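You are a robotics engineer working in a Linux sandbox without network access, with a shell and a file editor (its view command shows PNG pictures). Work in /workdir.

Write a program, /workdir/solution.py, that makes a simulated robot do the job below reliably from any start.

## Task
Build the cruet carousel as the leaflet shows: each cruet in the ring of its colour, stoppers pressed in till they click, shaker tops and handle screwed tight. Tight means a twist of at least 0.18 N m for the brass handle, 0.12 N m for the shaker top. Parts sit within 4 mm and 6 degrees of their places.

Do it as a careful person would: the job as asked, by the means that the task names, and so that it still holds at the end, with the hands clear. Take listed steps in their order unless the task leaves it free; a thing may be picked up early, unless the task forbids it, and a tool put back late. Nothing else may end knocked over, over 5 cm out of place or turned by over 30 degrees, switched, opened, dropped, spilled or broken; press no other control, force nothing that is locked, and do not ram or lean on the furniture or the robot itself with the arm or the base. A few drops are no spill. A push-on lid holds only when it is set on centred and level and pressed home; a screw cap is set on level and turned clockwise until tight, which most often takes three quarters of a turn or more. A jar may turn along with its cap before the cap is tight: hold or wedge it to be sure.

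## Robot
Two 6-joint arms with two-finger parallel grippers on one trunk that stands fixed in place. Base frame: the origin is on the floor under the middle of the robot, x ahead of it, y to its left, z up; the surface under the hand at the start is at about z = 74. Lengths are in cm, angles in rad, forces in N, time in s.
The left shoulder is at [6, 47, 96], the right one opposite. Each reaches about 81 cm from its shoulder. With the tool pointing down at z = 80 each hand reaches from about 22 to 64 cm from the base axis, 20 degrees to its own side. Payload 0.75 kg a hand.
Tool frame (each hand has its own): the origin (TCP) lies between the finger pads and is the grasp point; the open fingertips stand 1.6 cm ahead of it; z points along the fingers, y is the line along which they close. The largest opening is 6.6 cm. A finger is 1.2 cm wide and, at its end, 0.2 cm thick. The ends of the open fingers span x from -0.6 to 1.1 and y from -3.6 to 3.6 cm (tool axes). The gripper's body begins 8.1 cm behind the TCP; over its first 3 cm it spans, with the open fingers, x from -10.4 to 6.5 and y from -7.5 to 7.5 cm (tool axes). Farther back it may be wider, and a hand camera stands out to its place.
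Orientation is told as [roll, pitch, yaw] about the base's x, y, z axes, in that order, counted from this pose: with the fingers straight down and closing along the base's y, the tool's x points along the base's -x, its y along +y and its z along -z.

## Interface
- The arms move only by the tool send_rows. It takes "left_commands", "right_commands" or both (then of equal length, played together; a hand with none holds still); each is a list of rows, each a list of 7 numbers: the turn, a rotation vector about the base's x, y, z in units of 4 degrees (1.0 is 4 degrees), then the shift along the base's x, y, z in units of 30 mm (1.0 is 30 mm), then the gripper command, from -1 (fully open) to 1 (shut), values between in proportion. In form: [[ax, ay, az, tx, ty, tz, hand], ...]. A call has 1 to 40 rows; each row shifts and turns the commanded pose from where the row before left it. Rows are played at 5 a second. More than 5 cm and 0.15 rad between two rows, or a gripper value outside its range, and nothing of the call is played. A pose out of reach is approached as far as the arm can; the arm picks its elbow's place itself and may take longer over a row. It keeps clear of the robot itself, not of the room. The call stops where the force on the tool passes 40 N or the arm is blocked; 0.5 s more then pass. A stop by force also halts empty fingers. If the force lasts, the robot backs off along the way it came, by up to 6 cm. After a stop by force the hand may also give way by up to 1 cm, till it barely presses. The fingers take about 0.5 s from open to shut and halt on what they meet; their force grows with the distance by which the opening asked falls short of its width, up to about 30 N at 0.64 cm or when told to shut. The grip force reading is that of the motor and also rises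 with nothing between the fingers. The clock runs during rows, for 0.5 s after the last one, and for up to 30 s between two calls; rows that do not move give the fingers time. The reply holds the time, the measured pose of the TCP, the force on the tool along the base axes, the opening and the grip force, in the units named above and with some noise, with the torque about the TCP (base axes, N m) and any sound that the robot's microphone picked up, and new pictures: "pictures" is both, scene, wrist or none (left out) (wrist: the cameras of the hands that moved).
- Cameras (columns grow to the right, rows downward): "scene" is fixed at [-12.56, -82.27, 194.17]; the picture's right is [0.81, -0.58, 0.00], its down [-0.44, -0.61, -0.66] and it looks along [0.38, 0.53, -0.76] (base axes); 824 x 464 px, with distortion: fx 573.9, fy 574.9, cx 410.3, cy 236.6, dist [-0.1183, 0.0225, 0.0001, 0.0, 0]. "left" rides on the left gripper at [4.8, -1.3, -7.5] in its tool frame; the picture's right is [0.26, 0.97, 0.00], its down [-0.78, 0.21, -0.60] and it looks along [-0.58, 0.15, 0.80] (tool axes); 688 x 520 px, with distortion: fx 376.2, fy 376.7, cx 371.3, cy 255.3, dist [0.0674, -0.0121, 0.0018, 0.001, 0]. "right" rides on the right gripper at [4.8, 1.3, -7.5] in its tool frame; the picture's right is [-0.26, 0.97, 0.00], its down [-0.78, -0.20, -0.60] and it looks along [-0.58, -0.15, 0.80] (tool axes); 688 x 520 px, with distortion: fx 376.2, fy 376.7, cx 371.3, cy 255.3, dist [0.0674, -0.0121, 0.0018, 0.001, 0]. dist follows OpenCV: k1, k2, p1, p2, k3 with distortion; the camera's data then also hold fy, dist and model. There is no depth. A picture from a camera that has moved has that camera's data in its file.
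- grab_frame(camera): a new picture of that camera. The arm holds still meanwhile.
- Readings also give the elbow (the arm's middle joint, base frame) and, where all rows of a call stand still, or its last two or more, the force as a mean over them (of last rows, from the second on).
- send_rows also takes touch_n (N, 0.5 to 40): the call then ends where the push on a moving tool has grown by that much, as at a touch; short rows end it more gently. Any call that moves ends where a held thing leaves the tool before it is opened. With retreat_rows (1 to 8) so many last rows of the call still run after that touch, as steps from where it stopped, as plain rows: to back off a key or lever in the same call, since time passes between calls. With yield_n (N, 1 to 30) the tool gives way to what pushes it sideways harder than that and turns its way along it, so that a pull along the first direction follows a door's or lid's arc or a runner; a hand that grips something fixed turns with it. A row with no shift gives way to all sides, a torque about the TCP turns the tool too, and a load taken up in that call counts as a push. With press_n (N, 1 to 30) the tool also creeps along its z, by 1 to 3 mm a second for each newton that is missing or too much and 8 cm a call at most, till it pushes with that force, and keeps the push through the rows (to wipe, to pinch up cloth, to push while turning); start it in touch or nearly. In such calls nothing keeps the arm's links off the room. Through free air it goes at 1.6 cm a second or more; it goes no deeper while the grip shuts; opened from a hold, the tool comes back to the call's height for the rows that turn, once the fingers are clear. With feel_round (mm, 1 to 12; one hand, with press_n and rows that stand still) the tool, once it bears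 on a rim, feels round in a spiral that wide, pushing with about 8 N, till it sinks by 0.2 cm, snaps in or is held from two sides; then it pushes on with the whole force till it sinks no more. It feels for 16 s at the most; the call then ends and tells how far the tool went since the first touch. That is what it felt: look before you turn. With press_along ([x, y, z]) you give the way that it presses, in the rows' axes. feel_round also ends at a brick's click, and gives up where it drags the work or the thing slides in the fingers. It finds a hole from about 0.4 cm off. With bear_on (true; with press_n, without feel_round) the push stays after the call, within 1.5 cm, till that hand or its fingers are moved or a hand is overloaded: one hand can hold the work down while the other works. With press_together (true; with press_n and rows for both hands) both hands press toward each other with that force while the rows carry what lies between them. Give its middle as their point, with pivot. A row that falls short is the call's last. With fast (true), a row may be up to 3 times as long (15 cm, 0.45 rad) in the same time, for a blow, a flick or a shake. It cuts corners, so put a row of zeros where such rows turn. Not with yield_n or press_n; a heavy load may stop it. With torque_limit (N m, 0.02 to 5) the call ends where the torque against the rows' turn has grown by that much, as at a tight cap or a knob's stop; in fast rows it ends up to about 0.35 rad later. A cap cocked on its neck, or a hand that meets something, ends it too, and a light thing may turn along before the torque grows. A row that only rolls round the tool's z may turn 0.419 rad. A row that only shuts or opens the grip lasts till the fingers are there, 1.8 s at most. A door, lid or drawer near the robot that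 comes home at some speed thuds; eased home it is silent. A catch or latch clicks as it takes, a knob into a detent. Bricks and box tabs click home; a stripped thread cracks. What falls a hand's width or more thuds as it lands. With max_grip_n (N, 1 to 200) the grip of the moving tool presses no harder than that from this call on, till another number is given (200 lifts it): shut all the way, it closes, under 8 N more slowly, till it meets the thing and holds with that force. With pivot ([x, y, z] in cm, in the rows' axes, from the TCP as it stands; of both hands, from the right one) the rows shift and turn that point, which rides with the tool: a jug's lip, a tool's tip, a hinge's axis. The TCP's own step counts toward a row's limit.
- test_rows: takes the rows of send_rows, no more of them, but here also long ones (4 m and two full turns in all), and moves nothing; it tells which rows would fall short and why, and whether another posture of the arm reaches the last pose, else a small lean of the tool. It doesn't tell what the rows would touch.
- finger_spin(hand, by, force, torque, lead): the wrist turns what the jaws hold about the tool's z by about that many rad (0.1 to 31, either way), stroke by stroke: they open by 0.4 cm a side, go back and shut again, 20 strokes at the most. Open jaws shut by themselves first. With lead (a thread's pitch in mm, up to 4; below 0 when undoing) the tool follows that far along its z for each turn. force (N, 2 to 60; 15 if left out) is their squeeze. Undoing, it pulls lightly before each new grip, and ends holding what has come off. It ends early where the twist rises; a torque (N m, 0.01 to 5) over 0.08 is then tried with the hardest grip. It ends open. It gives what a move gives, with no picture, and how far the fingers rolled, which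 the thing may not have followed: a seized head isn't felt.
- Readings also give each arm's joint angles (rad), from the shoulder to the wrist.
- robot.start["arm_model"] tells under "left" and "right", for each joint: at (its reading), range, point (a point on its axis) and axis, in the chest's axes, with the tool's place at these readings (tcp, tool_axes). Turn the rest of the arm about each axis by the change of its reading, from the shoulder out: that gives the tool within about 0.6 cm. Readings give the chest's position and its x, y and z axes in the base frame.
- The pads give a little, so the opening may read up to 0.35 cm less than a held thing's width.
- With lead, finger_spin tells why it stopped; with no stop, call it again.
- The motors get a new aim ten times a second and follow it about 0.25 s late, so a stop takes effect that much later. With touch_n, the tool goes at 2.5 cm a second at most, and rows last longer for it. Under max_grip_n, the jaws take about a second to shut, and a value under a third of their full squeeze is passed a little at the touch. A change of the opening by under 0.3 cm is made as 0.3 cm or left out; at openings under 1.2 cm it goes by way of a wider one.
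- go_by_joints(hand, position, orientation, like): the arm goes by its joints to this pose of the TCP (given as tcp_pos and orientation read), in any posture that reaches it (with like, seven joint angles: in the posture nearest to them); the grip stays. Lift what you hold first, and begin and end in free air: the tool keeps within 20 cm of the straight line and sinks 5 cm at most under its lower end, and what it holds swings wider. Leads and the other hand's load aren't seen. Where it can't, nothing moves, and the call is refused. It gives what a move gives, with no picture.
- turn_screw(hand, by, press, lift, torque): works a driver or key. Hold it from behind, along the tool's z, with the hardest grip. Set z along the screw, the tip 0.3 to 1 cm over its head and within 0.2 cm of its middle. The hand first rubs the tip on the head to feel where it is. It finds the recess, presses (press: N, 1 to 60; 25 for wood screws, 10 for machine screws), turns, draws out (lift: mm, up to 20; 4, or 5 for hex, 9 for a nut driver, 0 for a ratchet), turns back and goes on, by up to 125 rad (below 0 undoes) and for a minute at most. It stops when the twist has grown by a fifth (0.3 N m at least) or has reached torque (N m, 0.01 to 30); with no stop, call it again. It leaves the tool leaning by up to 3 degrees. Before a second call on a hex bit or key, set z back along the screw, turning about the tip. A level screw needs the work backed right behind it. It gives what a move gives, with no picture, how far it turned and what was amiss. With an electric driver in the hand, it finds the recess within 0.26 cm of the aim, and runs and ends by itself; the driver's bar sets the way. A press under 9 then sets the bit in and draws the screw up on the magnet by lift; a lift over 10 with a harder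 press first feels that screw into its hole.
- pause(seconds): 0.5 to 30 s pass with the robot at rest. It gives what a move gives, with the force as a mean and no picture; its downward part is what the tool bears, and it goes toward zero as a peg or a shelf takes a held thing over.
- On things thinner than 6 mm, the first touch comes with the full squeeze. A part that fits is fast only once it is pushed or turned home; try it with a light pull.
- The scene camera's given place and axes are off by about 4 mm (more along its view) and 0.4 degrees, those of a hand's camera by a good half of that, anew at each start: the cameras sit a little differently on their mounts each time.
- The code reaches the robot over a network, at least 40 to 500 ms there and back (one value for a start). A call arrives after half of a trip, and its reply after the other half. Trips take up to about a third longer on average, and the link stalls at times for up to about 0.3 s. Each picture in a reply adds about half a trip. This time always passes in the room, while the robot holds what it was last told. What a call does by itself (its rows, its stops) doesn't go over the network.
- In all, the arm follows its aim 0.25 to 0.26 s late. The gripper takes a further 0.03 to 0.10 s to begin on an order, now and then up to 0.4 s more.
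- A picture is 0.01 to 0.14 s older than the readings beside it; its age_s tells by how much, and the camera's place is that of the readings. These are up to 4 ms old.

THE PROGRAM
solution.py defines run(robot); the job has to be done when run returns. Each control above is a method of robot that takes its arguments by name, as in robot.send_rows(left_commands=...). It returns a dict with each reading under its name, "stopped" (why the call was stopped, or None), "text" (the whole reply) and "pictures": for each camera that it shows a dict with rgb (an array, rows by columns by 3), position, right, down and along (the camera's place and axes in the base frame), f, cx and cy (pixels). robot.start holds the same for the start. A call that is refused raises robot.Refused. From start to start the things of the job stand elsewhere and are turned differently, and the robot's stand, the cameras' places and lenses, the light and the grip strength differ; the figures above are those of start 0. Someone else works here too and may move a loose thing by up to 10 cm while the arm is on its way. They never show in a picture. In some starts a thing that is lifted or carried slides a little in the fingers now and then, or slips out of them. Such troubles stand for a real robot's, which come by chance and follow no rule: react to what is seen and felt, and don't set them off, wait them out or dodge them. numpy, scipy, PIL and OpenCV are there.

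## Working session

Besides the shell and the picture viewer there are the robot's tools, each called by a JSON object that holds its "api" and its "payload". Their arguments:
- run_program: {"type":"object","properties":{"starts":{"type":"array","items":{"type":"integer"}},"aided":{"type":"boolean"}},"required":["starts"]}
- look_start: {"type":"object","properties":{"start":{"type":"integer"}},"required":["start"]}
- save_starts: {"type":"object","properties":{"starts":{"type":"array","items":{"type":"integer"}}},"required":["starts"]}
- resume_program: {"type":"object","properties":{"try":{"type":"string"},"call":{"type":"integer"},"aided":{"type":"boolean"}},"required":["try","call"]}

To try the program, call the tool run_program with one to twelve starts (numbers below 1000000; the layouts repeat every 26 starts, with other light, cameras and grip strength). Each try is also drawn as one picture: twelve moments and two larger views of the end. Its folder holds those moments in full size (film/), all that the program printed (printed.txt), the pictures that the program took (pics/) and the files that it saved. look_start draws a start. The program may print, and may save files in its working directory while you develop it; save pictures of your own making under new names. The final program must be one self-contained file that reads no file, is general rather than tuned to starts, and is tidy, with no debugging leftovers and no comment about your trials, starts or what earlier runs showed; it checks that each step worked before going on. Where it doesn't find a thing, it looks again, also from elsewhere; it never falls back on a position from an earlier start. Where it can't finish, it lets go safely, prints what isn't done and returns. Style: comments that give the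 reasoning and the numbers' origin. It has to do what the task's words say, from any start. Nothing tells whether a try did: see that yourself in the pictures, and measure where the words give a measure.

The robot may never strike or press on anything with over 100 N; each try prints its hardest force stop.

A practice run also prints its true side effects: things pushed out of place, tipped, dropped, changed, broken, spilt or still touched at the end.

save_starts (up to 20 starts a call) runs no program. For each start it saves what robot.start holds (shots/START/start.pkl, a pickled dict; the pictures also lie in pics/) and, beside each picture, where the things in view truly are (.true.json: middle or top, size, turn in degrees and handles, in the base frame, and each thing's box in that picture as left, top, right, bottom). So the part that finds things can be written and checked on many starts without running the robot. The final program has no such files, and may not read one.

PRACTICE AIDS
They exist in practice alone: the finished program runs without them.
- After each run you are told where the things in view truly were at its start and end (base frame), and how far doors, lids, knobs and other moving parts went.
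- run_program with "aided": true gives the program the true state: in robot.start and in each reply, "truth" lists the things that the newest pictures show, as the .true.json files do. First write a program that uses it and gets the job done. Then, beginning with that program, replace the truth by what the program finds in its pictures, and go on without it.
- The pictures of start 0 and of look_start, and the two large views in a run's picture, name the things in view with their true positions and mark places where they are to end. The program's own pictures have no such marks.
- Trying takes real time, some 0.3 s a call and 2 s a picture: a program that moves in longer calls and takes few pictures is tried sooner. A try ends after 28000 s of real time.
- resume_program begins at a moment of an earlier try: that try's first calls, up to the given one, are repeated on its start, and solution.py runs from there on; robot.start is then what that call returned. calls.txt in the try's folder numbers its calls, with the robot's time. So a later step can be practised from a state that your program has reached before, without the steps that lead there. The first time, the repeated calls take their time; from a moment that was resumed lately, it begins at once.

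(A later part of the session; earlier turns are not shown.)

```bash
cd /workdir; cat src/k_carousel.py
```

```text
# Per kind (cm): the height of its seat over its host's underside, the heights over the seat at which
# it can catch on the way down, how high it stays when merely set on, and how well it has to be lined up.
FITS = {
    "cage": (1.55, (7.6, 5.3), 0.0, 0.14),
    "ball": (0.0, (1.0,), 0.0, 0.2),
    "platter": (3.55, (5.6, 3.3), 0.0, 0.14),
    "collar": (6.88, (2.27,), 0.0, 0.09),
    "handle": (7.68, (1.47,), 0.74, 0.09),
    **dict.fromkeys(CRUETS, (1.03, (0.77,), 0.0, 0.14)),
    "lid": (4.12, (0.68,), 0.0, 0.09),
    "stopper": (6.72, (0.9,), 0.1, 0.09),
    "top": (4.66, (1.34,), 0.51, 0.09),
}
HOSTS = {"lid": ("chilli",), "stopper": ("soy", "vinegar"), "top": ("salt", "pepper")}


class Seat:
    """The place of one part on its host."""

    def __init__(self, kind, host, offset):
        height, self.catches, self.proud, self.tolerance = FITS[kind]
        self.host, self.offset = host, offset + UP * height
        # It is pushed a little onto its rest; a ball is dropped, as the fingers reach below its middle.
        self.lowest = 0.4 if kind == "ball" else self.proud - 0.25
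        # From above, heights err by up to 4 mm; a cruet that has caught on its ring stands 8 mm high.
        self.highest = self.proud + (0.5 if kind in CRUETS else 0.3)
        self.loose = self.proud > 0  # it has yet to be screwed down, pressed in or righted
        self.turned, self.jams = 0.0, 0  # how far its part has been screwed down (rad); how often that has jammed
        self.shows, self.doubted = True, False  # whether its part showed at the last review; was ever seen too high

    def place(self, above=0.0):
        return self.host.pose.apply(self.offset) + UP * above

    def holds(self, thing):
        """Whether a thing sits in it: by the task's 4 mm and 6 degrees, but for a thread not yet screwed down."""
        x, y, z = thing.pose.p - self.place()
        return math.hypot(x, y) < 0.4 and -0.3 < z < self.highest and thing.pose.tilt() < 0.1

    def leans(self, thing):
        """Whether a thing is both off to the side and aslant, as it is on a host that leans by 5 degrees or more."""
        return np.linalg.norm((thing.pose.p - self.place())[:2]) > 0.4 and thing.pose.tilt() > 0.07


class Carousel:
    """The foot and the parts on it. They are taken to spin as one with the rotor: the cage, later the platter."""

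    def __init__(self, bench):
        self.bench, self.foot = bench, None
        self.seats = {}
        self.covered = {}  # the same for the parts that the platter hides
        self.rotor = None
        self.rings = None  # the cruet that belongs in each of the platter's rings

    def parts(self):
        return [self.foot, *self.seats]

    def lacks(self, kind):
        """How many parts of a kind are still to be mounted."""
        return COUNTS[kind] - sum(part.kind == kind for part in (*self.covered, *self.seats))

    def open_seats(self, kind):
        if kind == "ball":
            spots = [(self.rotor, offset) for _, offset in self.rotor.pieces[1:]]
        elif kind in CRUETS:
            spots = [(self.rotor, self.rotor.pieces[1 + self.rings.index(kind)][1])]
        else:
            spots = [(part, np.zeros(3)) for part in self.parts() if part.kind in HOSTS.get(kind, ("foot",))]
        taken = [seat.place() for part, seat in self.seats.items() if part.kind == kind]
        seats = [Seat(kind, *spot) for spot in spots]
        return [seat for seat in seats if all(np.linalg.norm(seat.place() - place) > 1.0 for place in taken)]

    def add(self, thing, seat):
        if thing.kind in DECKS:
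            self.covered, self.seats, self.rotor = self.seats, {}, thing
            self.bench.things = [other for other in self.bench.things if other not in self.covered]
            self.foot.pose = Pose(self.foot.pose.p, thing.pose.R)
        self.seats[thing] = seat
        self.arrange()

    def remove(self, thing):
        del self.seats[thing]
        if thing is self.rotor:
            self.covered, self.seats, self.rotor = {}, self.covered, next(iter(self.covered), None)
            self.bench.things += self.seats

    def takes(self, views, thing, seat):
        """Counts a part as mounted if the views show the carousel with the part in its seat."""
        before = self.foot.pose
        self.add(thing, seat)
        if not (self.see(views) and self.measure(views, thing, seat) and seat.holds(thing)):
            self.remove(thing)
            self.foot.pose = before
        self.arrange()
        return thing in self.seats

    def spin(self):
        return self.foot.pose.yaw()

    def arrange(self, spin=0.0):
        """Stands the foot level on the table, spun on by an angle, and puts each part at its seat."""
        x, y, _ = self.foot.pose.p
        R = turn(UP * (self.spin() + spin))
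        self.foot.pose = Pose([x, y, TABLE], R)
        for thing, seat in self.seats.items():
            thing.pose = Pose(seat.place(seat.proud), R)

    @contextlib.contextmanager
    def spun(self, angle):
        """Imagines it spun on by an angle."""
        self.arrange(angle)
        yield
        self.arrange(-angle)

    def find_spin(self, views, reach):
        """Spins it by up to reach to where it matches best; in sectors, as outlines change with the spin."""
        trials, fine = [], np.outer(np.arange(-13, 14) * 0.008, [0, 0, 0, 0, 0, 1])
        for sector in np.arange(-round(reach / 0.2), round(reach / 0.2) + 1) * 0.2:
            with self.spun(sector):
                twist, score = best_twist(self.parts(), fine, views, self.bench.things)
            trials.append((score - 0.03 * abs(sector), sector + twist[5]))
        self.arrange(max(trials)[1])

    def see(self, views):
        """Finds its place, close to where it was, and its spin; tells whether it shows there."""
        before = self.foot.pose
        for reach in (0.0, 2.5):
            if self.match(views, reach) > SEEN:
                return True
            self.foot.pose = before
            self.arrange()
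            for view in views:
                view.update()
        return False

    def match(self, views, reach):
        """Fits it to the views, after a search within reach; returns the share of its edges that show."""
        self.arrange()
        parts, things = self.parts(), self.bench.things
        if reach:  # by the discs' rims alone, which look the same at any spin
            rims = [Thing(part.kind, part.pose, rims_only=True) for part in parts if part.kind in DECKS]
            shift = best_twist(rims, shift_grid(X_AXIS, Y_AXIS, reach, 0.1), views, things)[0]
            self.foot.pose = self.foot.pose.moved(shift)
        if self.rotor:
            self.find_spin(views, math.pi / (len(self.rotor.pieces) - 1))
        # Play in the wrist puts each view off by up to 6 mm of its own.
        self.arrange()
        shifts = [best_twist(parts, shift_grid(X_AXIS, Y_AXIS, 0.72, 0.08), [view], things)[0][:3] for view in views]
        for view, shift in zip(views, shifts):
            view.shift(shifts[0] - shift)
        self.foot.pose = self.foot.pose.shifted(shifts[0])
        self.find_spin(views, 0.0)
        if self.rings:
            self.count_rings(views)
        shares = fit([(parts, (0.2, 0.2, 0.05, 0.01, 0.01, 0.02))], views, things, (4, 3, 2), True)
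        return shares[self.rotor or self.foot]

    def measure(self, views, thing, seat):
        """Finds a part that should be at its seat, by itself; tells whether it shows there."""
        things = self.bench.things
        thing.pose = Pose(seat.place(seat.proud), turn(UP * thing.pose.yaw()))
        if thing.kind == "ball":
            return fit([([thing], (0.1, 0.1, 0, 0, 0, 0))], views, things, (5, 3, 2, 2), True)[thing] > SEEN
        if thing.kind in DECKS:
            find_spin(thing, views)
        start, rises = thing.pose, np.arange(-0.1, seat.catches[-1] + 0.3, 0.04) - seat.proud
        scan([thing], np.outer(rises, [0, 0, 1, 0, 0, 0]), views, things)
        share = fit([([thing], (0.15, 0.15, 0.15, 0.03, 0.03, 0.03))], views, things, (5, 3, 2, 2), True)[thing]
        if share < SURE and thing.kind not in DECKS:  # it may sit askew; but a wide search finds more by chance
            found, thing.pose = thing.pose, start
            askew = self.find_askew(views, thing, rises[::3]) - 0.13
            share, thing.pose = max((share, found), (askew, thing.pose), key=lambda trial: trial[0])
        # The rims of an empty seat can pass for those of its part, so they must not show themselves.
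        return share > max(SEEN, showing_through(thing, seat.host, views, things) + 0.12)

    def find_askew(self, views, thing, rises):
        """Searches for a part up to 1 cm and 25 degrees off where it is thought to be; returns the share that shows."""
        things, level, trials = self.bench.things, thing.pose, []
        shifts = np.concatenate([shift_grid(X_AXIS, Y_AXIS, 1.0, 0.1) + np.r_[UP * rise, 0, 0, 0] for rise in rises])
        for tip in [np.zeros(3)] + [0.09 * math.sqrt(k) * heading(2.4 * k) for k in range(1, 20)]:
            thing.pose = level.moved(np.r_[-np.cross(tip, UP * thing.height / 2), tip])
            scan([thing], shifts, views, things)
            share = fit([([thing], (0.1, 0.1, 0.1, 0.06, 0.06, 0))], views, things, (5, 3, 2, 2))[thing]
            trials.append((share, thing.pose))
            if share > SURE + 0.1:
                break
        share, thing.pose = max(trials, key=lambda trial: trial[0])
        return share

    def ring_gaps(self, views, kinds):
        """For each ring, how unlike each of these cruets its colour is; zeros for one that does not show."""
        colours = [self.rotor.colours(views, self.bench.things, piece) for piece in range(1, 6)]
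        return np.array([[colour_gap(own, kind) if len(own) > 8 else 0.0 for kind in kinds] for own in colours])

    def read_rings(self, views):
        """Gives each ring the cruet of its colour."""
        gaps = self.ring_gaps(views, CRUETS)
        rings, cruets = linear_sum_assignment(gaps)
        if not (gaps.any(axis=1) & (gaps[rings, cruets] < 0.8)).all():
            raise Trouble("the rings' colours are unclear")
        self.rings = [CRUETS[k] for k in cruets]

    def count_rings(self, views):
        """Edges tell the spin only up to a fifth of a turn; the rings' colours tell the rest."""
        gaps = self.ring_gaps(views, self.rings)
        costs = [np.trace(np.roll(gaps, -fifths, axis=0)) for fifths in range(5)]
        if min(costs) < costs[0] - 0.8:
            self.arrange(np.argmin(costs) * 2 * math.pi / 5)

    def spin_to_face(self, point, arm):
        """The spin that brings a point on the rotor nearest to an arm."""
        x, y, _ = point - self.foot.pose.p
        return wrap(arm.bearing(self.foot.pose.p) + math.pi - math.atan2(y, x))
```

```bash
cd /workdir; cat src/l_hands.py
```

```text
def slides(tool, part, reach, swing):
    """The twists by which a part can have slid between the pads: along them, and about the line between them."""
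    spins = np.outer(np.arange(-round(swing / 0.08), round(swing / 0.08) + 1) * 0.08, tool.R[:, 1])
    shifts = shift_grid(tool.R[:, 0], tool.R[:, 2], reach, max(0.07, reach / 10))
    return np.concatenate([shifts + np.r_[np.cross(spin, part.pose.p - tool.p), spin] for spin in spins])


class Hands:
    """Taking parts, and putting them down or into their seats."""

    def __init__(self, robot):
        self.bench = Bench(Link(robot))
        self.scout, self.carousel = Scout(self.bench), Carousel(self.bench)

    def over(self, arm, goal):
        """A pose for the empty hand well above another."""
        top = self.bench.clear_above(arm, goal)
        return arm.within_reach(top.shifted(UP * max(0.0, OVER_TRAYS - top.p[2])))

    def sight(self, thing, views):
        """Finds a loose part close to where it was."""
        things = self.bench.things
        if thing.kind != "ball":
            scan([thing], shift_grid(X_AXIS, Y_AXIS, 0.6, 0.08), views, things)
        if len(thing.pieces) > 1:
            find_spin(thing, views)
        # The hand may shade a ball's glint; if it has gone, the fingers will tell.
        if fit([([thing], (0.25, 0.25, 0, 0, 0, 0.08))], views, things)[thing] < SEEN and thing.kind != "ball":
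            self.scout.miss(thing)
            raise Trouble("the %s is not where it was" % thing.kind)

    def see_carousel(self, views):
        if not self.carousel.see(views):
            raise Trouble("the carousel is not where it was")

    def come_down(self, arm, pose):
        """Lowers the empty hand. The joints' friction can pass for a touch, but not three times over."""
        blocked = (arm.lower(pose, pace=1.5, touch_n=20) or arm.pose().p[2] > pose.p[2] + 1.0 for _ in range(3))
        if arm.pose().p[2] > pose.p[2] and all(blocked):
            raise Trouble("the %s hand met something on its way down" % arm.side)

    def close_on(self, arm, kind, goal, force):
        """Lowers the open hand onto a part and grips it.

        It comes down in stages that each make up for the last one's miss: some parts offer only 7 mm to grip.
        """
        over = arm.within_reach(self.bench.clear_above(arm, goal))
        self.come_down(arm, over)
        for _ in range(2):  # with as little as 5 mm to spare, a finger that comes down at a slant lands on the part
            if np.linalg.norm((arm.pose().apply(UP * TIP_Z) - over.apply(UP * TIP_Z))[:2]) > 0.35:
                arm.lower(over, pace=1.0)
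        self.come_down(arm, goal.shifted(UP * 0.5))
        for _ in range(2):
            if arm.pose().p[2] > goal.p[2] + 0.15:
                arm.lower(goal, pace=0.3)
        arm.shut(force)
        if abs(arm.width - GRIPS[kind][0] + 0.15) > 0.4:  # the pads give by up to 3.5 mm
            raise Trouble("the fingers missed the %s" % kind)

    def pick(self, thing, plan):
        arm, bench, goal = plan.arm, self.bench, plan.take @ plan.grip
        # The camera looks ahead of the fingers, so a hand that leans outward has the part below its picture.
        blind = self.over(arm, goal).local(thing.middle())[0] > 2.5
        if blind:
            self.sight(thing, bench.view_of(thing.middle(), 23.0))
        bench.make_way(arm, goal)
        arm.ask_opening(plan.opening)
        bench.travel(arm, self.over(arm, goal))
        if not blind:
            self.sight(thing, [arm.look()])
        frame = min(frames_of(thing), key=lambda f: np.linalg.norm(f.R - plan.take.R))
        if plan.opening < open_for(thing.kind):
            arm.line_up(arm.within_reach(bench.clear_above(arm, frame @ plan.grip)), 0.12)
        force = 20 if thing.kind == "ball" else 30  # a ball can squirt out
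        try:
            self.close_on(arm, thing.kind, frame @ plan.grip, force)
        except Trouble:
            self.scout.miss(thing)
            raise
        arm.held, arm.hold = thing, arm.pose().inverse() @ thing.pose
        arm.hold.p[1] -= arm.hold.apply(UP * GRIPS[thing.kind][2])[1]  # the fingers have centred it
        bench.rise(arm)

    def let_go(self, arm):
        """Opens the fingers to where they have most room, lest one of them drags the part along, and lifts the hand."""
        arm.relax()
        pose = arm.pose()
        if arm.held:
            arm.held.pose, arm.held = arm.held_pose(), None
        if arm.grip == 1.0:
            posts = self.bench.posts()
            posts = posts[posts[:, 3] > pose.apply(UP * TIP_Z)[2] + 0.3]
            widths = np.minimum(arm.opening + RELEASE * np.array([1.0, 1.4, 1.9, 2.4]), FULL_OPENING)
            arm.set_opening(max(widths, key=lambda width: gap(pose.apply(finger_points(width)), posts)))
        self.bench.rise(arm)

    def look(self, arm, host=None):
        """Measures how the part lies in the hand and, in the same pictures, where its host is.

        Tells whether the part shows in the hand about as it was taken.
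        """
        views, things, part = self.bench.views(arm), self.bench.things, arm.held
        loose = [([part], (0.1, 0.1, 0.1, 0.03, 0.03, 0.03))]
        if host:
            self.see_carousel(views)
            loose.append((self.carousel.parts(), (0.05, 0.05, 0.03, 0.003, 0.003, 0.01)))
            if host.kind in CRUETS:  # it has 1.3 mm of play in its ring
                scan([host], shift_grid(X_AXIS, Y_AXIS, 0.22, 0.05), views, things)
                loose.append(([host], (0.08, 0.08, 0.03, 0.005, 0.005, 0)))
        tool, trials = views[0].tool, []
        # If it shows poorly, it may have slid in the fingers; but a wide search also finds more by chance.
        for reach, swing, chance in ((0.4, 0.0, 0.0), (1.2, 0.5, 0.04)):
            part.pose = tool @ arm.hold
            if part.kind != "ball":
                scan([part], slides(tool, part, reach, swing), views, things)
            share = fit(loose, views, things, (4, 3, 2, 2), True)[part]
            trials.append((share - chance, tool.inverse() @ part.pose))
            if share > LIKELY:
                break
        share, hold = max(trials, key=lambda trial: trial[0])
        if share > SEEN:
            arm.hold = hold
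        return share > SEEN or part.kind == "ball"

    def passes(self, arm, seat, R, catch, aside):
        """Pushes the part 5 mm past a height at which it could catch; tells whether it went."""
        arm.push(arm.holding_at(seat.place(catch - 0.5) + aside, R), pace=0.5)
        x, y, z = arm.held_pose().p - seat.place()
        return z < catch - 0.17 and math.hypot(x, y) < 0.5

    def insert(self, arm, seat, R):
        """Brings the held part into its seat, with the hand's axes near R."""
        bench, entry = self.bench, seat.catches[0]
        near = arm.holding_at(seat.place(entry + 2.5), R)
        bench.watch(arm, seat.place(entry), [near.shifted(-UP * 2.0), near.shifted(UP * 4.0)])
        top = arm.within_reach(bench.clear_above(arm, near))
        bench.travel(arm, top)
        if top.p[2] > near.p[2] + 0.6:  # the way down passes close by other parts
            self.look(arm, seat.host)
        for attempt in range(7):
            arm.approach(arm.holding_at(seat.place(entry + 1.0), R), pace=1.5)
            if not self.look(arm, seat.host):
                raise Trouble("the %s does not lie in the hand as it should" % arm.held.kind)
            # After two failures the pictures may be off by a millimetre: try all round.
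            aside = heading(2.4 * attempt) * (0.12 if attempt > 1 else 0.0)
            arm.line_up(arm.holding_at(seat.place(entry + 0.35) + aside, R), seat.tolerance)
            if all(self.passes(arm, seat, R, catch, aside) for catch in seat.catches):
                arm.push(arm.holding_at(seat.place(seat.lowest) + aside, R), pace=0.6)
                # One that stays 4 mm above its rest is cocked; if it does so thrice, it is the height that errs.
                if arm.held_pose().p[2] < seat.place(seat.lowest + 0.65)[2] or attempt > 1:
                    return
        raise Trouble("the %s does not go in" % arm.held.kind)

    def mount(self, thing, seat, plan):
        """Takes a part to its seat, and makes sure that it stays there."""
        arm = plan.arm
        self.pick(thing, plan)
        self.bench.link.clicked = False
        self.insert(arm, seat, (plan.put @ plan.grip).R)
        self.let_go(arm)
        if not self.carousel.takes(self.bench.views(arm), thing, seat):
            self.scout.miss(thing)
            raise Trouble("the %s does not show in its seat" % thing.kind)

    def free_spots(self, thing, arms):
        """The roomiest places on the trays for a part, preferably near it and in easy reach of one of the arms."""
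        bench = self.bench
        grid = np.array([(x, y, 0.0) for x in np.arange(-14, 15.0) for y in np.arange(-13, 14.0)])
        spots = np.concatenate([tray.pose.apply(grid) for tray in bench.trays])
        spots[:, 2] = TRAY
        posts = bench.posts(thing)
        posts = posts[posts[:, 3] > TRAY + 0.2]
        room = (np.linalg.norm(spots[:, None, :2] - posts[:, :2], axis=2) - posts[:, 2]).min(axis=1) - thing.size
        far = np.min([arm.distance(spots) for arm in arms], axis=0)
        merit = np.minimum(room, 4.0) - 0.04 * thing.away(spots) - 0.1 * np.abs(far - 46.0) - 100.0 * (room < 0.3)
        best = []
        while len(best) < 3 and (not best or merit.max() > -50.0):
            best.append(spots[merit.argmax()])
            merit[np.linalg.norm(spots - best[-1], axis=1) < 4.0] = -math.inf
        return best

    def put_down(self, arm, frame, R, doubted=False):
        """Sets the held part down in a frame, with the hand's axes near R. Where in doubt, it is searched for anew."""
        bench, thing, axis = self.bench, arm.held, frame.R[:, 2]
        goal = arm.holding_at(frame.p, R, axis)
        bench.make_way(arm, goal)
        bench.observer = None
        bench.travel(arm, arm.within_reach(bench.clear_above(arm, goal, 2.0)))
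        doubted |= not self.look(arm)
        arm.approach(arm.holding_at(frame.p + UP * 0.6, R, axis), pace=1.2)
        arm.push(arm.holding_at(frame.p - UP * 0.2, R, axis), pace=0.3)
        self.let_go(arm)
        thing.pose = Pose([*thing.pose.p[:2], frame.p[2]], frame.R)
        if doubted:
            self.scout.miss(thing)

    def put_back(self, arm):
        """Returns the held part to a tray, the way up that it is."""
        thing = arm.held
        self.bench.rise(arm)
        thing.pose = arm.held_pose()
        rest = min(rests(thing.kind), key=lambda r: abs(r.tilt() - thing.pose.tilt()))
        frames = [resting(thing.kind, rest, spot, k * math.pi / 12)
                  for spot in self.free_spots(thing, [arm]) for k in range(24)]
        x, y, _ = thing.pose.R[:, 2]
        grip = Pose(thing.pose.p, turn(UP * math.atan2(y, x)) @ rest.R).inverse() @ arm.pose()
        _, frame = best_stance(arm, frames, grip, [arm.opening + RELEASE], self.bench.posts(), None, 3.0)
        if frame is None:
            raise Trouble("there is no place for the %s" % thing.kind)
        self.put_down(arm, frame, (frame @ grip).R, doubted=True)  # the trouble may be that it is upside down

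    def set_up(self, thing, make_room=True):
        """Moves a part one step nearer to standing upright in a roomy place.

        One that is upside down, or lies where the hand can't raise it, is first laid down crosswise to
        the arm: there the wrist can lean either way. If it is hemmed in, a neighbour is moved instead.
        """
        bench, spots, now = self.bench, self.free_spots(thing, self.bench.arms), thing.pose
        stood = [frame for spot in spots for frame in frames_at(spot)]
        plan = Plan() if thing.inverted() else bench.plan(thing, stood, 3.0)
        for spot, yaw in itertools.product(spots, (1.8, -1.8, 1.2, -1.2, 2.4, -2.4)):
            if plan.sound() or thing.upright():
                break
            bearing = min(bench.arms, key=lambda arm: arm.distance(spot)).bearing(spot)
            laid = thing.pose = resting(thing.kind, rests(thing.kind)[1], spot, bearing + yaw)
            raisable, thing.pose = bench.plan(thing, stood, 3.0).sound(), now
            if raisable:
                plan = max(plan, bench.plan(thing, frames_at(laid.p, laid.R[:, 2]), 3.0), key=lambda p: p.merit)
        if not plan.bearable():
            others = [t for t in bench.things if t.upright() and t is not thing and t not in self.carousel.parts()]
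            others = [t for t in others if t.away(thing.middle()) < t.radius + 10.0]  # the hand's body is that wide
            if not (others and make_room):
                self.scout.miss(thing)  # it may have been mistaken, so it is searched for anew
                raise Trouble("there is no clear grip for the %s" % thing.kind)
            return self.set_up(max(others, key=lambda t: t.height - t.away(thing.middle())), False)
        self.pick(thing, plan)
        self.put_down(plan.arm, plan.put, (plan.put @ plan.grip).R)
```

```bash
cd /workdir; cat src/z_run.py; cat src/j_scout.py
```

```text
# The leaflet's order, after the foot; within a group any order will do.
ORDER = (("cage",), ("ball",), ("platter",), ("collar",), ("handle",), CRUETS, ("lid",), ("stopper",), ("top",))
PATIENCE = 10  # tries without progress, after which the job is given up
# A picture that shows nothing usable can also upset the numerics; that is met like any other trouble.
SETBACKS = (Trouble, ArithmeticError, LookupError, ValueError, cv2.error)


class Job(Turner):
    """The leaflet's steps. What is done next follows from what is seen to be done, so trouble only sets it back."""

    def __init__(self, robot):
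        super().__init__(robot)
        self.foot_placed = False
        self.checked = True

    def unmounted(self, kind):
        return [thing for thing in self.bench.things if thing.kind == kind and thing not in self.carousel.seats]

    def missing(self, kinds):
        """A kind for each part of these kinds that is neither mounted nor known to lie somewhere."""
        return [kind for kind in kinds for _ in range(self.carousel.lacks(kind) - len(self.unmounted(kind)))]

    def due(self):
        """The kinds of the parts that may be mounted next."""
        groups = ([kind for kind in kinds if self.carousel.lacks(kind)] for kinds in ORDER)
        return next(filter(None, groups), [])

    def find_parts(self):
        self.scout.take_stock()
        self.carousel.foot, = self.unmounted("foot")
        self.scout.find(self.missing(COUNTS))

    def place_foot(self):
        """Draws the foot to where both arms can work on it, clear of the trays and of what lies about."""
        bench, foot = self.bench, self.carousel.foot
        # The table ends 3.6 cm before the trays, and the arms' plate needs some distance.
        front = max(33.0, min(tray.border(1.0)[0][:, 0].min() for tray in bench.trays) + 5.5)
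        places = np.array([(x, y, TABLE) for x in np.arange(front, 64.0, 0.5) for y in np.arange(-20.0, 20.0, 0.5)])
        ways = foot.pose.p + np.linspace(0.3, 1.0, 4)[:, None, None] * (places - foot.pose.p)
        rooms = [tray.outside(ways) - 0.3 for tray in bench.trays]
        rooms += [thing.away(ways) - thing.radius - 1.0 for thing in bench.things if thing is not foot]
        room = np.min(rooms, axis=(0, 1)) - foot.radius

        def cost(points):
            left, right = (arm.distance(points) for arm in bench.arms)
            # The right arm has most to do; and whichever is nearer should reach the handle without a lean.
            return np.maximum(left, right + 1.0) + 0.3 * np.maximum(np.minimum(left, right), 54.0)

        costs = cost(places) + 0.1 * foot.away(places) + 5.0 * np.maximum(1.5 - room, 0.0)
        if costs.min() < cost(foot.pose.p) - 2.0:
            self.drag(places[costs.argmin()])
            self.checked = False
        self.foot_placed = True

    def best_plan(self, thing, seat):
        return self.bench.plan(thing, frames_at(seat.place(max(seat.lowest, 0.0))), seat.catches[0] + 2.5)

    def fit_one(self):
        """Mounts whichever of the parts that are due is easiest just now, or sets one up for that."""
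        carousel, kinds = self.carousel, self.due()
        if self.missing(kinds):  # what else is missing may lie in the way
            self.scout.find(self.missing(COUNTS))
        centre = carousel.foot.pose.p
        things = sorted((thing for kind in kinds for thing in self.unmounted(kind)), key=lambda t: -t.away(centre))
        if not things:  # it may have been taken for another part, so all loose ones are searched for anew
            self.bench.things = [thing for thing in self.bench.things if thing in carousel.parts()]
            raise Trouble("a %s can't be found" % kinds[0])
        things = [thing for thing in things if thing.away(centre) < 10.0] or things  # it may block a seat
        nearest = {thing.kind: thing for thing in things if thing.upright()}
        if not nearest:
            return self.set_up(things[-1])
        options = [(self.best_plan(thing, seat), thing, seat)
                   for kind, thing in nearest.items() for seat in carousel.open_seats(kind)]
        plan, thing, seat = max(options, key=lambda option: option[0].merit)
        if carousel.foot.away(seat.place()) > 1.0:
            # Spin the rotor first where that makes the work a good deal easier.
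            arm = plan.arm or min(self.bench.arms, key=lambda a: a.distance(thing.middle()))
            angle = carousel.spin_to_face(seat.place(), arm)
            with carousel.spun(angle):
                gain = self.best_plan(thing, seat).merit - max(plan.merit, -10.0)
            if gain > 0.35:
                self.spin(angle, 0.5)
                plan = self.best_plan(thing, seat)
        if not plan.sound():
            return self.set_up(thing)
        self.mount(thing, seat, plan)
        self.checked = self.due() != ["platter"]  # a last look at the balls before it covers them

    def fasten(self):
        thing = next(thing for thing, seat in self.carousel.seats.items() if seat.loose)
        if thing.kind == "stopper":
            return self.press(thing)
        if thing.kind in CRUETS:
            self.settle(thing)
        else:
            self.screw(thing)
        self.checked = False

    def shows(self, views):
        """Whether the views show the carousel. A platter that has gone missing may have slid down the spindle."""
        for seat in self.carousel.open_seats("platter") if "platter" in self.missing(self.due()) else ():
            platter = Thing("platter", Pose(seat.place()))
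            if self.carousel.takes(views, platter, seat):
                self.bench.things.append(platter)
        return self.carousel.see(views)

    def overview(self):
        """Pictures of the carousel from three sides. If it has been moved, it is searched for."""
        carousel, scout = self.carousel, self.scout
        views = scout.views_around(carousel.foot.pose.p, [(0, 0)] * 3, 30.0)
        if self.shows(views):
            return views
        disc, before = carousel.rotor or carousel.foot, carousel.foot.pose
        for chart in scout.searches(before.p):
            free = scout.free(chart, 5.0, *carousel.parts())
            for trial in candidates(chart, disc.kind, Pose(UP * disc.pose.p[2]), free, 1):
                carousel.foot.pose = Pose(trial.pose.p, before.R)
                carousel.arrange()
                views = scout.views_around(trial.pose.p, [(0, 0)] * 3, 30.0)
                if self.shows(views):
                    self.foot_placed = bool(carousel.seats)
                    return views
        carousel.foot.pose = before
        carousel.arrange()
        raise Trouble("the carousel can't be found")

    def review(self):
        """Looks the carousel over, and brings the notes on what is mounted up to date."""
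        carousel, views = self.carousel, self.overview()
        if carousel.rotor and carousel.rotor.kind == "platter" and not carousel.rings:
            carousel.read_rings(views)
        self.look_in_seats(views)  # first of all, as what lies there hides a part of its host
        hosts = [seat.host for seat in carousel.seats.values()]
        for thing in list(carousel.seats):
            trapped = thing in hosts or (thing.kind == "collar" and not carousel.lacks("handle"))
            if not (trapped or thing is carousel.rotor):
                self.check(views, thing)
        self.look_in_seats(views)

    def check(self, views, thing):
        """Measures a mounted part, and notes what has to be done over."""
        seats = self.carousel.seats
        seat = seats[thing]
        seat.shows = self.carousel.measure(views, thing, seat)
        fast = seat.turned > math.pi or (thing.kind == "stopper" and not seat.loose)
        if not (fast or (seat.shows and seat.holds(thing))):
            del seats[thing]
            self.scout.miss(thing)
        elif seat.shows and seat.host.kind in CRUETS and seat.leans(thing):
            seats[seat.host].loose = True
        elif seat.shows and seat.turned and not (seat.loose or seat.doubted):
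            # 3.7 mm is more than the pictures err by; but a thread that has twice been felt to be tight is so.
            seat.loose = seat.doubted = thing.pose.p[2] > seat.place()[2] + 0.37

    def look_in_seats(self, views):
        """A part that has gone missing may lie in its seat, or askew on it."""
        carousel = self.carousel
        for kind in set(self.missing(self.due())):
            for seat in carousel.open_seats(kind):
                thing = Thing(kind, Pose(seat.place()))
                if not self.missing([kind]):
                    break
                if carousel.measure(views, thing, seat) and self.scout.looks_right(thing, views):
                    self.bench.things.append(thing)
                    if seat.holds(thing):
                        carousel.add(thing, seat)
        carousel.arrange()

    def free_hand(self, arm):
        """Sets down what a hand holds, or notes what it has lost, and lifts it clear."""
        if arm.held and arm.has_lost():
            arm.held.pose = arm.held_pose()
            self.scout.miss(arm.held)
            arm.held = None
        if arm.held:
            self.put_back(arm)
        elif arm.bend < 0:
            self.withdraw(arm)
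        else:
            self.let_go(arm)

    def upper_first(self):
        """The arms in the order in which they can leave the work."""
        return sorted(self.bench.arms, key=lambda arm: -arm.bend)

    def steps_left(self):
        """What is still to be done, in order, as (words, action)."""
        carousel = self.carousel
        steps = [("find the parts", self.find_parts)] * (carousel.foot is None)
        steps += [("place the foot", self.place_foot)] * (not self.foot_placed)
        steps += [("fasten the " + thing.kind, self.fasten) for thing, seat in carousel.seats.items() if seat.loose]
        for kind in itertools.chain(*ORDER):
            steps += [("mount a " + kind, self.fit_one)] * carousel.lacks(kind)
        return steps

    def advance(self):
        """After trouble, or work that may have shifted something, it looks the carousel over; else it does a step."""
        if self.checked:
            return self.steps_left()[0][1]()
        if self.bench.observer and "other arm" in self.bench.link.reply["text"]:
            self.bench.back_off(self.bench.observer)
        for arm in self.upper_first():
            self.free_hand(arm)
        if self.carousel.foot:
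            self.review()
        self.checked = True

    def work(self):
        fewest, idle = math.inf, 0
        while (self.steps_left() or not self.checked) and idle < 2 * PATIENCE:
            try:
                self.advance()
            except SETBACKS as trouble:
                print("Looking again, since %s." % trouble)
                self.checked = False
            left = len(self.steps_left())
            fewest, idle = min(fewest, left), 0 if left < fewest else idle + 1

    def clear_hand(self, arm):
        """Leaves a hand empty and away from the work, whatever has happened."""
        try:
            self.free_hand(arm)
        except SETBACKS:  # then its load is lowered right here, till it rests on something
            pose = arm.pose()
            arm.push(pose.shifted(UP * (TRAY + TIP_Z - pose.p[2])), touch_n=12)
            self.let_go(arm)
        self.bench.park(arm)


def run(robot):
    job = Job(robot)
    job.work()
    for arm in job.upper_first():
        try:
            job.clear_hand(arm)
        except SETBACKS as trouble:
            print("The %s hand stays where it is, since %s." % (arm.side, trouble))
    left = [words for words, _ in job.steps_left()] + ["check the result"] * (not job.checked)
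    left += ["make sure of the " + thing.kind for thing, seat in job.carousel.seats.items() if not seat.shows]
    print("Not done: %s." % "; ".join(left) if left else "The carousel is built.")


# Where the left camera looks (x, y on the table), from how far, and the hand's yaw and lean; the right
# one does the mirror image. Each place shows from several sides, and the wrist's postures differ
# enough to tell the joints' errors apart.
SURVEY = [(40, 46, 30, 0.0, -0.1), (57, 47, 31, 0.4, 0.15), (53, 33, 31, 0.9, 0.35), (37, 24, 28, 0.5, -0.2),
          (63, 27, 33, -0.2, 0.25), (36, 36, 28, -0.6, -0.25), (46, 28, 29, -1.0, 0.0), (52, 18, 31, -1.5, 0.35),
          (64, 6, 42, -0.5, 0.6), (49, 4, 31, -0.8, 0.25), (36, 6, 31, -1.1, 0.1), (58, 14, 36, 0.0, 0.4)]
AREA = np.array([[18.0, -68.0], [84.0, 66.0]])  # all of the table that the hands can work on
DECKS = {"foot": 1.55, "cage": 1.0, "platter": 1.0}  # the discs, and how thick they are
# Shares of a part's edges that show. One that is there shows at least a quarter; in a wide search, chance
# gives up to a third, and never close to a half.
SEEN, LIKELY, SURE = 0.25, 0.35, 0.45


class Scout:
    """Finds the parts, and what else stands on the table."""

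    def __init__(self, bench):
        self.bench = bench
        self.lost_at = None  # where a part went missing last
        self.looks = 0

    def survey(self):
        """Pictures of the whole table. The hands go through their stations in opposite order, so they never meet."""
        arms, views = self.bench.arms, []
        for stations in zip(SURVEY, SURVEY[::-1]):
            rows = {}
            for arm, (x, y, distance, yaw, lean) in zip(arms, stations):
                goal = arm.facing(np.array([x, arm.sign * y, TABLE]), distance, arm.sign * yaw, lean)
                rows[arm] = arm.rows_for(arm.path_through([arm.must_reach(goal)], 4.5))
            stopped = self.bench.link.send(rows)
            if stopped:
                raise Trouble(stopped)
            views += [arm.look() for arm in arms]
        return views

    def take_stock(self):
        """Calibrates the arms and notes what is on the table."""
        bench, chains, views = self.bench, [arm.chain for arm in self.bench.arms], self.survey()
        bench.forget()
        for chain in chains:
            pixels = [view.smooth[::6, ::6].reshape(-1, 3) for view in views if view.chain is chain]
            chain.white = np.percentile(np.concatenate(pixels), 98, axis=0)
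        tracks = feature_tracks(views)
        calibrate(views, chains, tracks)
        self.find_decks(views, chains, tracks)
        self.find_trays(Chart(views, *AREA, 0.2))
        self.find_bystanders(tracks[4])
        for tray in bench.trays:  # now that it is known where they are, their corners get a look from above
            views = views + self.views_around(tray.pose.p, [(-10, 8), (11, 9), (11, -9), (-10, -8)], 31.0)
        # The cruets and the collar show sharp edges at several heights, which give the calibration its last millimetre.
        decks, chart = list(bench.things), self.chart_of_table(views)
        for kind in (*CRUETS, "collar"):
            self.spot(chart, kind, 1)
        calibrate(views, chains, tracks, [thing for thing in bench.things if thing.upright()], 4)
        bench.things, chart = decks, self.chart_of_table(views)
        # Those that are hardest to mistake go first, and bar their places to the others.
        for kind in (*CRUETS, "handle", "lid", "top", "collar", "stopper", "ball"):
            self.spot(chart, kind, COUNTS[kind])

    def find_deck(self, chart, kind, level):
        """Finds a disc while heights are unsure by a centimetre, as they are if the stand slopes by a degree."""
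        things, free, shares = self.bench.things, self.free(chart, 5.0), {}
        for off in (0.0, -0.7, 0.7):
            for trial in candidates(chart, kind, Pose(UP * (level + off)), free, 1 if off else 2):
                scan([trial], np.outer(np.arange(-0.6, 0.6, 0.05), [0, 0, 1, 0, 0, 0]), chart.views, things)
                shares.update(fit([([trial], (0.5, 0.5, 0.3, 0.02, 0.02, 0.05))], chart.views, things, (6, 4, 3)))
        if not shares:
            raise Trouble("the %s was not found" % kind)
        return max(shares, key=shares.get)

    def find_decks(self, views, chains, tracks):
        """Finds the discs, and by them the table's height and slope, of which the features tell nothing."""
        things, chart, rises = self.bench.things, Chart(views, *AREA, 0.15), []
        for kind, level in zip(DECKS, (TABLE, TRAY, TRAY)):
            things.append(self.find_deck(chart, kind, level))
            rises.append(level - things[-1].pose.p[2])
        for thing, rise in zip(things, rises):
            thing.pose = Pose(thing.pose.p + UP * rise, turn(UP * thing.pose.yaw()))
        tracks[4][:, 2] += np.median(rises)
        for chain in chains:
            chain.errors[14] += np.median(rises)
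        for _ in range(6):  # edges draw the solution along by only a few pixels at a time
            before = np.array([thing.pose.p for thing in things])
            calibrate(views, chains, tracks, things, 5)
            if np.abs([thing.pose.p for thing in things] - before).max() < 0.02:
                break

    def find_trays(self, chart):
        """The trays lie to the left and the right, the strip that holds the balls in the left one."""
        bench, points = self.bench, chart.points(0.0)
        for sign in (1.0, -1.0):
            score, tray = find_plate(chart, (16.7, 15.5), 1.5, 75.2, sign * points[..., 1] > 12.0)
            if score < 0.3:
                raise Trouble("the trays were not found")
            bench.trays.append(tray)
            floor = np.array([(x, y, 0.0) for x in np.linspace(-14, 14, 8) for y in np.linspace(-13, 13, 8)])
            bench.add_fixtures(tray.pose.apply(floor), 3.0, TRAY)
            bench.add_fixtures(tray.border(0.4, 0.25)[0], 0.35, 75.25)  # the walls are 4 mm thick
        score, strip = find_plate(chart, (1.6, 13.5), 0.0, 75.05, bench.trays[0].outside(points) < 0)
        if score > 0.5:
            bench.add_fixtures(strip.pose.apply(np.outer(np.linspace(-12.3, 12.3, 25), [0, 1, 0])), 1.65, 75.05)

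    def find_bystanders(self, points):
        """Makes obstacles of the leaflet and whatever else carries clusters of features above the table."""
        bench = self.bench
        strange = (points[:, 2] > 76.0) & (points[:, 0] > 30.0) & (points[:, 0] < 95.0)
        for tray in bench.trays:
            strange &= tray.outside(points) > 1.0
        for thing in bench.things:
            strange &= thing.away(points) > thing.radius + 2.0
        points = points[strange]
        points = points[cKDTree(points).query_ball_point(points, 2.5, return_length=True) >= 5]
        points = points[np.argsort(-points[:, 2])]
        points = points[np.unique(np.round(points[:, :2] / 2.0), axis=0, return_index=True)[1]]
        bench.add_fixtures(points, 2.0, points[:, 2] + 1.5)

    def free(self, chart, radius, *left_out):
        """The chart's places at which a part of this radius would not overlap a known one."""
        free = np.ones((len(chart.xs), len(chart.ys)), bool)
        for thing in self.bench.things:
            if thing not in left_out:
                x, y, _ = thing.middle()
                free &= np.hypot(chart.xs[:, None] - x, chart.ys - y) > thing.radius + radius - 0.6
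        return free

    def grounds(self, chart, radius, on_decks):
        """The levels that a part may rest on, the likeliest first, each with its free places."""
        points, free = chart.points(0.0), self.free(chart, radius)
        outside = np.min([tray.outside(points) for tray in self.bench.trays], axis=0)
        grounds = [(TRAY, free & (outside < 0.5 - radius)), (TABLE, free & (outside > radius - 0.5))]
        discs = [thing for thing in self.bench.things if thing.kind in DECKS]
        for disc in discs if on_decks else ():
            places = self.free(chart, radius, *discs) & (disc.away(points) < disc.radius)
            grounds.append((disc.pose.p[2] + DECKS[disc.kind], places))
        return [(level, places) for level, places in grounds if places.any()]

    def looks_right(self, thing, views):
        """Whether a thing has its kind's colour, and, if it is a cruet, not rather that of another."""
        if thing.kind not in COLOURS:
            return True
        colours = thing.colours(views, self.bench.things)
        kinds = CRUETS if thing.kind in CRUETS else [thing.kind]
        gaps = {kind: colour_gap(colours, kind) for kind in kinds if len(colours)}
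        return bool(gaps) and gaps[thing.kind] == min(gaps.values()) < 0.6

    def examine(self, thing, views):
        """Fits a thing to the views, and also the other way round, which often looks much the same: (share, thing)."""
        things, standing = self.bench.things, thing.upright() or thing.inverted()

        def share_of(trial):
            reaches = (4, 2, 2) if standing else (8, 5, 3, 2, 2)  # a lying one's yaw is known to 8 degrees only
            return fit([([trial], (0.2, 0.2, 0, 0, 0, 0.2))], views, things, reaches)[trial]

        trials = [(share_of(thing), thing)]
        if trials[0][0] > SEEN and rests(thing.kind)[-1].tilt() > 3.0:
            for R in (np.eye(3), turn(math.pi * (X_AXIS if standing else UP))):
                trial = Thing(thing.kind, Pose(thing.middle() - R @ thing.middle(), R) @ thing.pose)
                scan([trial], shift_grid(X_AXIS, Y_AXIS, 0.5, 0.08), views, things)
                trials.append((share_of(trial), trial))
        return max(trials, key=lambda trial: trial[0])

    def spot(self, chart, kind, count, on_decks=False, least=LIKELY):
        """Adds up to count things of a kind that the chart shows and that are not yet known; returns them."""
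        bench, shares = self.bench, {}
        radius = KINDS[kind][0][0].radius
        for rest, (level, free) in itertools.product(rests(kind), self.grounds(chart, radius, on_decks)):
            for thing in candidates(chart, kind, rest.shifted(UP * level), free, count + 3):
                share, thing = self.examine(thing, chart.views)
                rivals = [t for t in shares if t.away(thing.middle()) < 1.5 * radius]
                # A scrap of edge proves nothing: a single view of the smallest part has some 25 points.
                if (share > max([least] + [shares[t] for t in rivals]) and self.looks_right(thing, chart.views)
                        and sum(len(thing.outline(view, bench.things)[0]) for view in chart.views) > 20):
                    shares = {**{t: s for t, s in shares.items() if t not in rivals}, thing: share}
            if sum(share > SURE for share in shares.values()) >= count:
                break
        found = sorted(shares, key=shares.get, reverse=True)[:count]
        bench.things += found
        return found

    def chart_of_table(self, views):
        middles = np.array([tray.pose.p[:2] for tray in self.bench.trays])
        return Chart(views, middles.min(axis=0) - 24.0, middles.max(axis=0) + 22.0)

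    def views_around(self, point, offsets, distance=28.0):
        """Pictures from above of the places at these offsets from a point.

        The yaw goes on by the golden section from picture to picture, so a second look never repeats the first.
        """
        views = []
        for x, y in offsets:
            place = np.array([point[0] + x, point[1] + y, TRAY])
            views += self.bench.view_of(place, distance, 1.3 * (self.looks * 0.382 % 1 - 0.5))
            self.looks += 1
        return views

    def searches(self, near):
        """Charts from new pictures: of the surroundings of a place, if one is given, then of the whole table."""
        views = []
        if near is not None:
            views += self.views_around(near, [(4, 0), (-4, 6), (-4, -6), (-9, 0)])
            yield Chart(views, near[:2] - 16.0, near[:2] + 16.0)
        left, right = (tray.pose.p for tray in self.bench.trays)
        for middle in (left, (left + right) / 2, right):
            views += self.views_around(middle, [(7, 8), (-13, 8), (-4, 0), (-13, -8), (7, -8)])
        yield self.chart_of_table(views)

    def miss(self, thing):
        self.bench.things.remove(thing)
        self.lost_at = thing.middle()

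    def find(self, kinds):
        """Searches for one more part for each entry of a list of kinds."""
        for chart in self.searches(self.lost_at) if kinds else ():
            kinds = [kind for kind in kinds if not self.spot(chart, kind, 1, on_decks=True)]
            if not kinds:
                return
        for kind in kinds:  # in dim light a dark cruet shows few edges, but its size and colour leave little doubt
            if kind in CRUETS:
                self.spot(chart, kind, 1, on_decks=True, least=SEEN)
```

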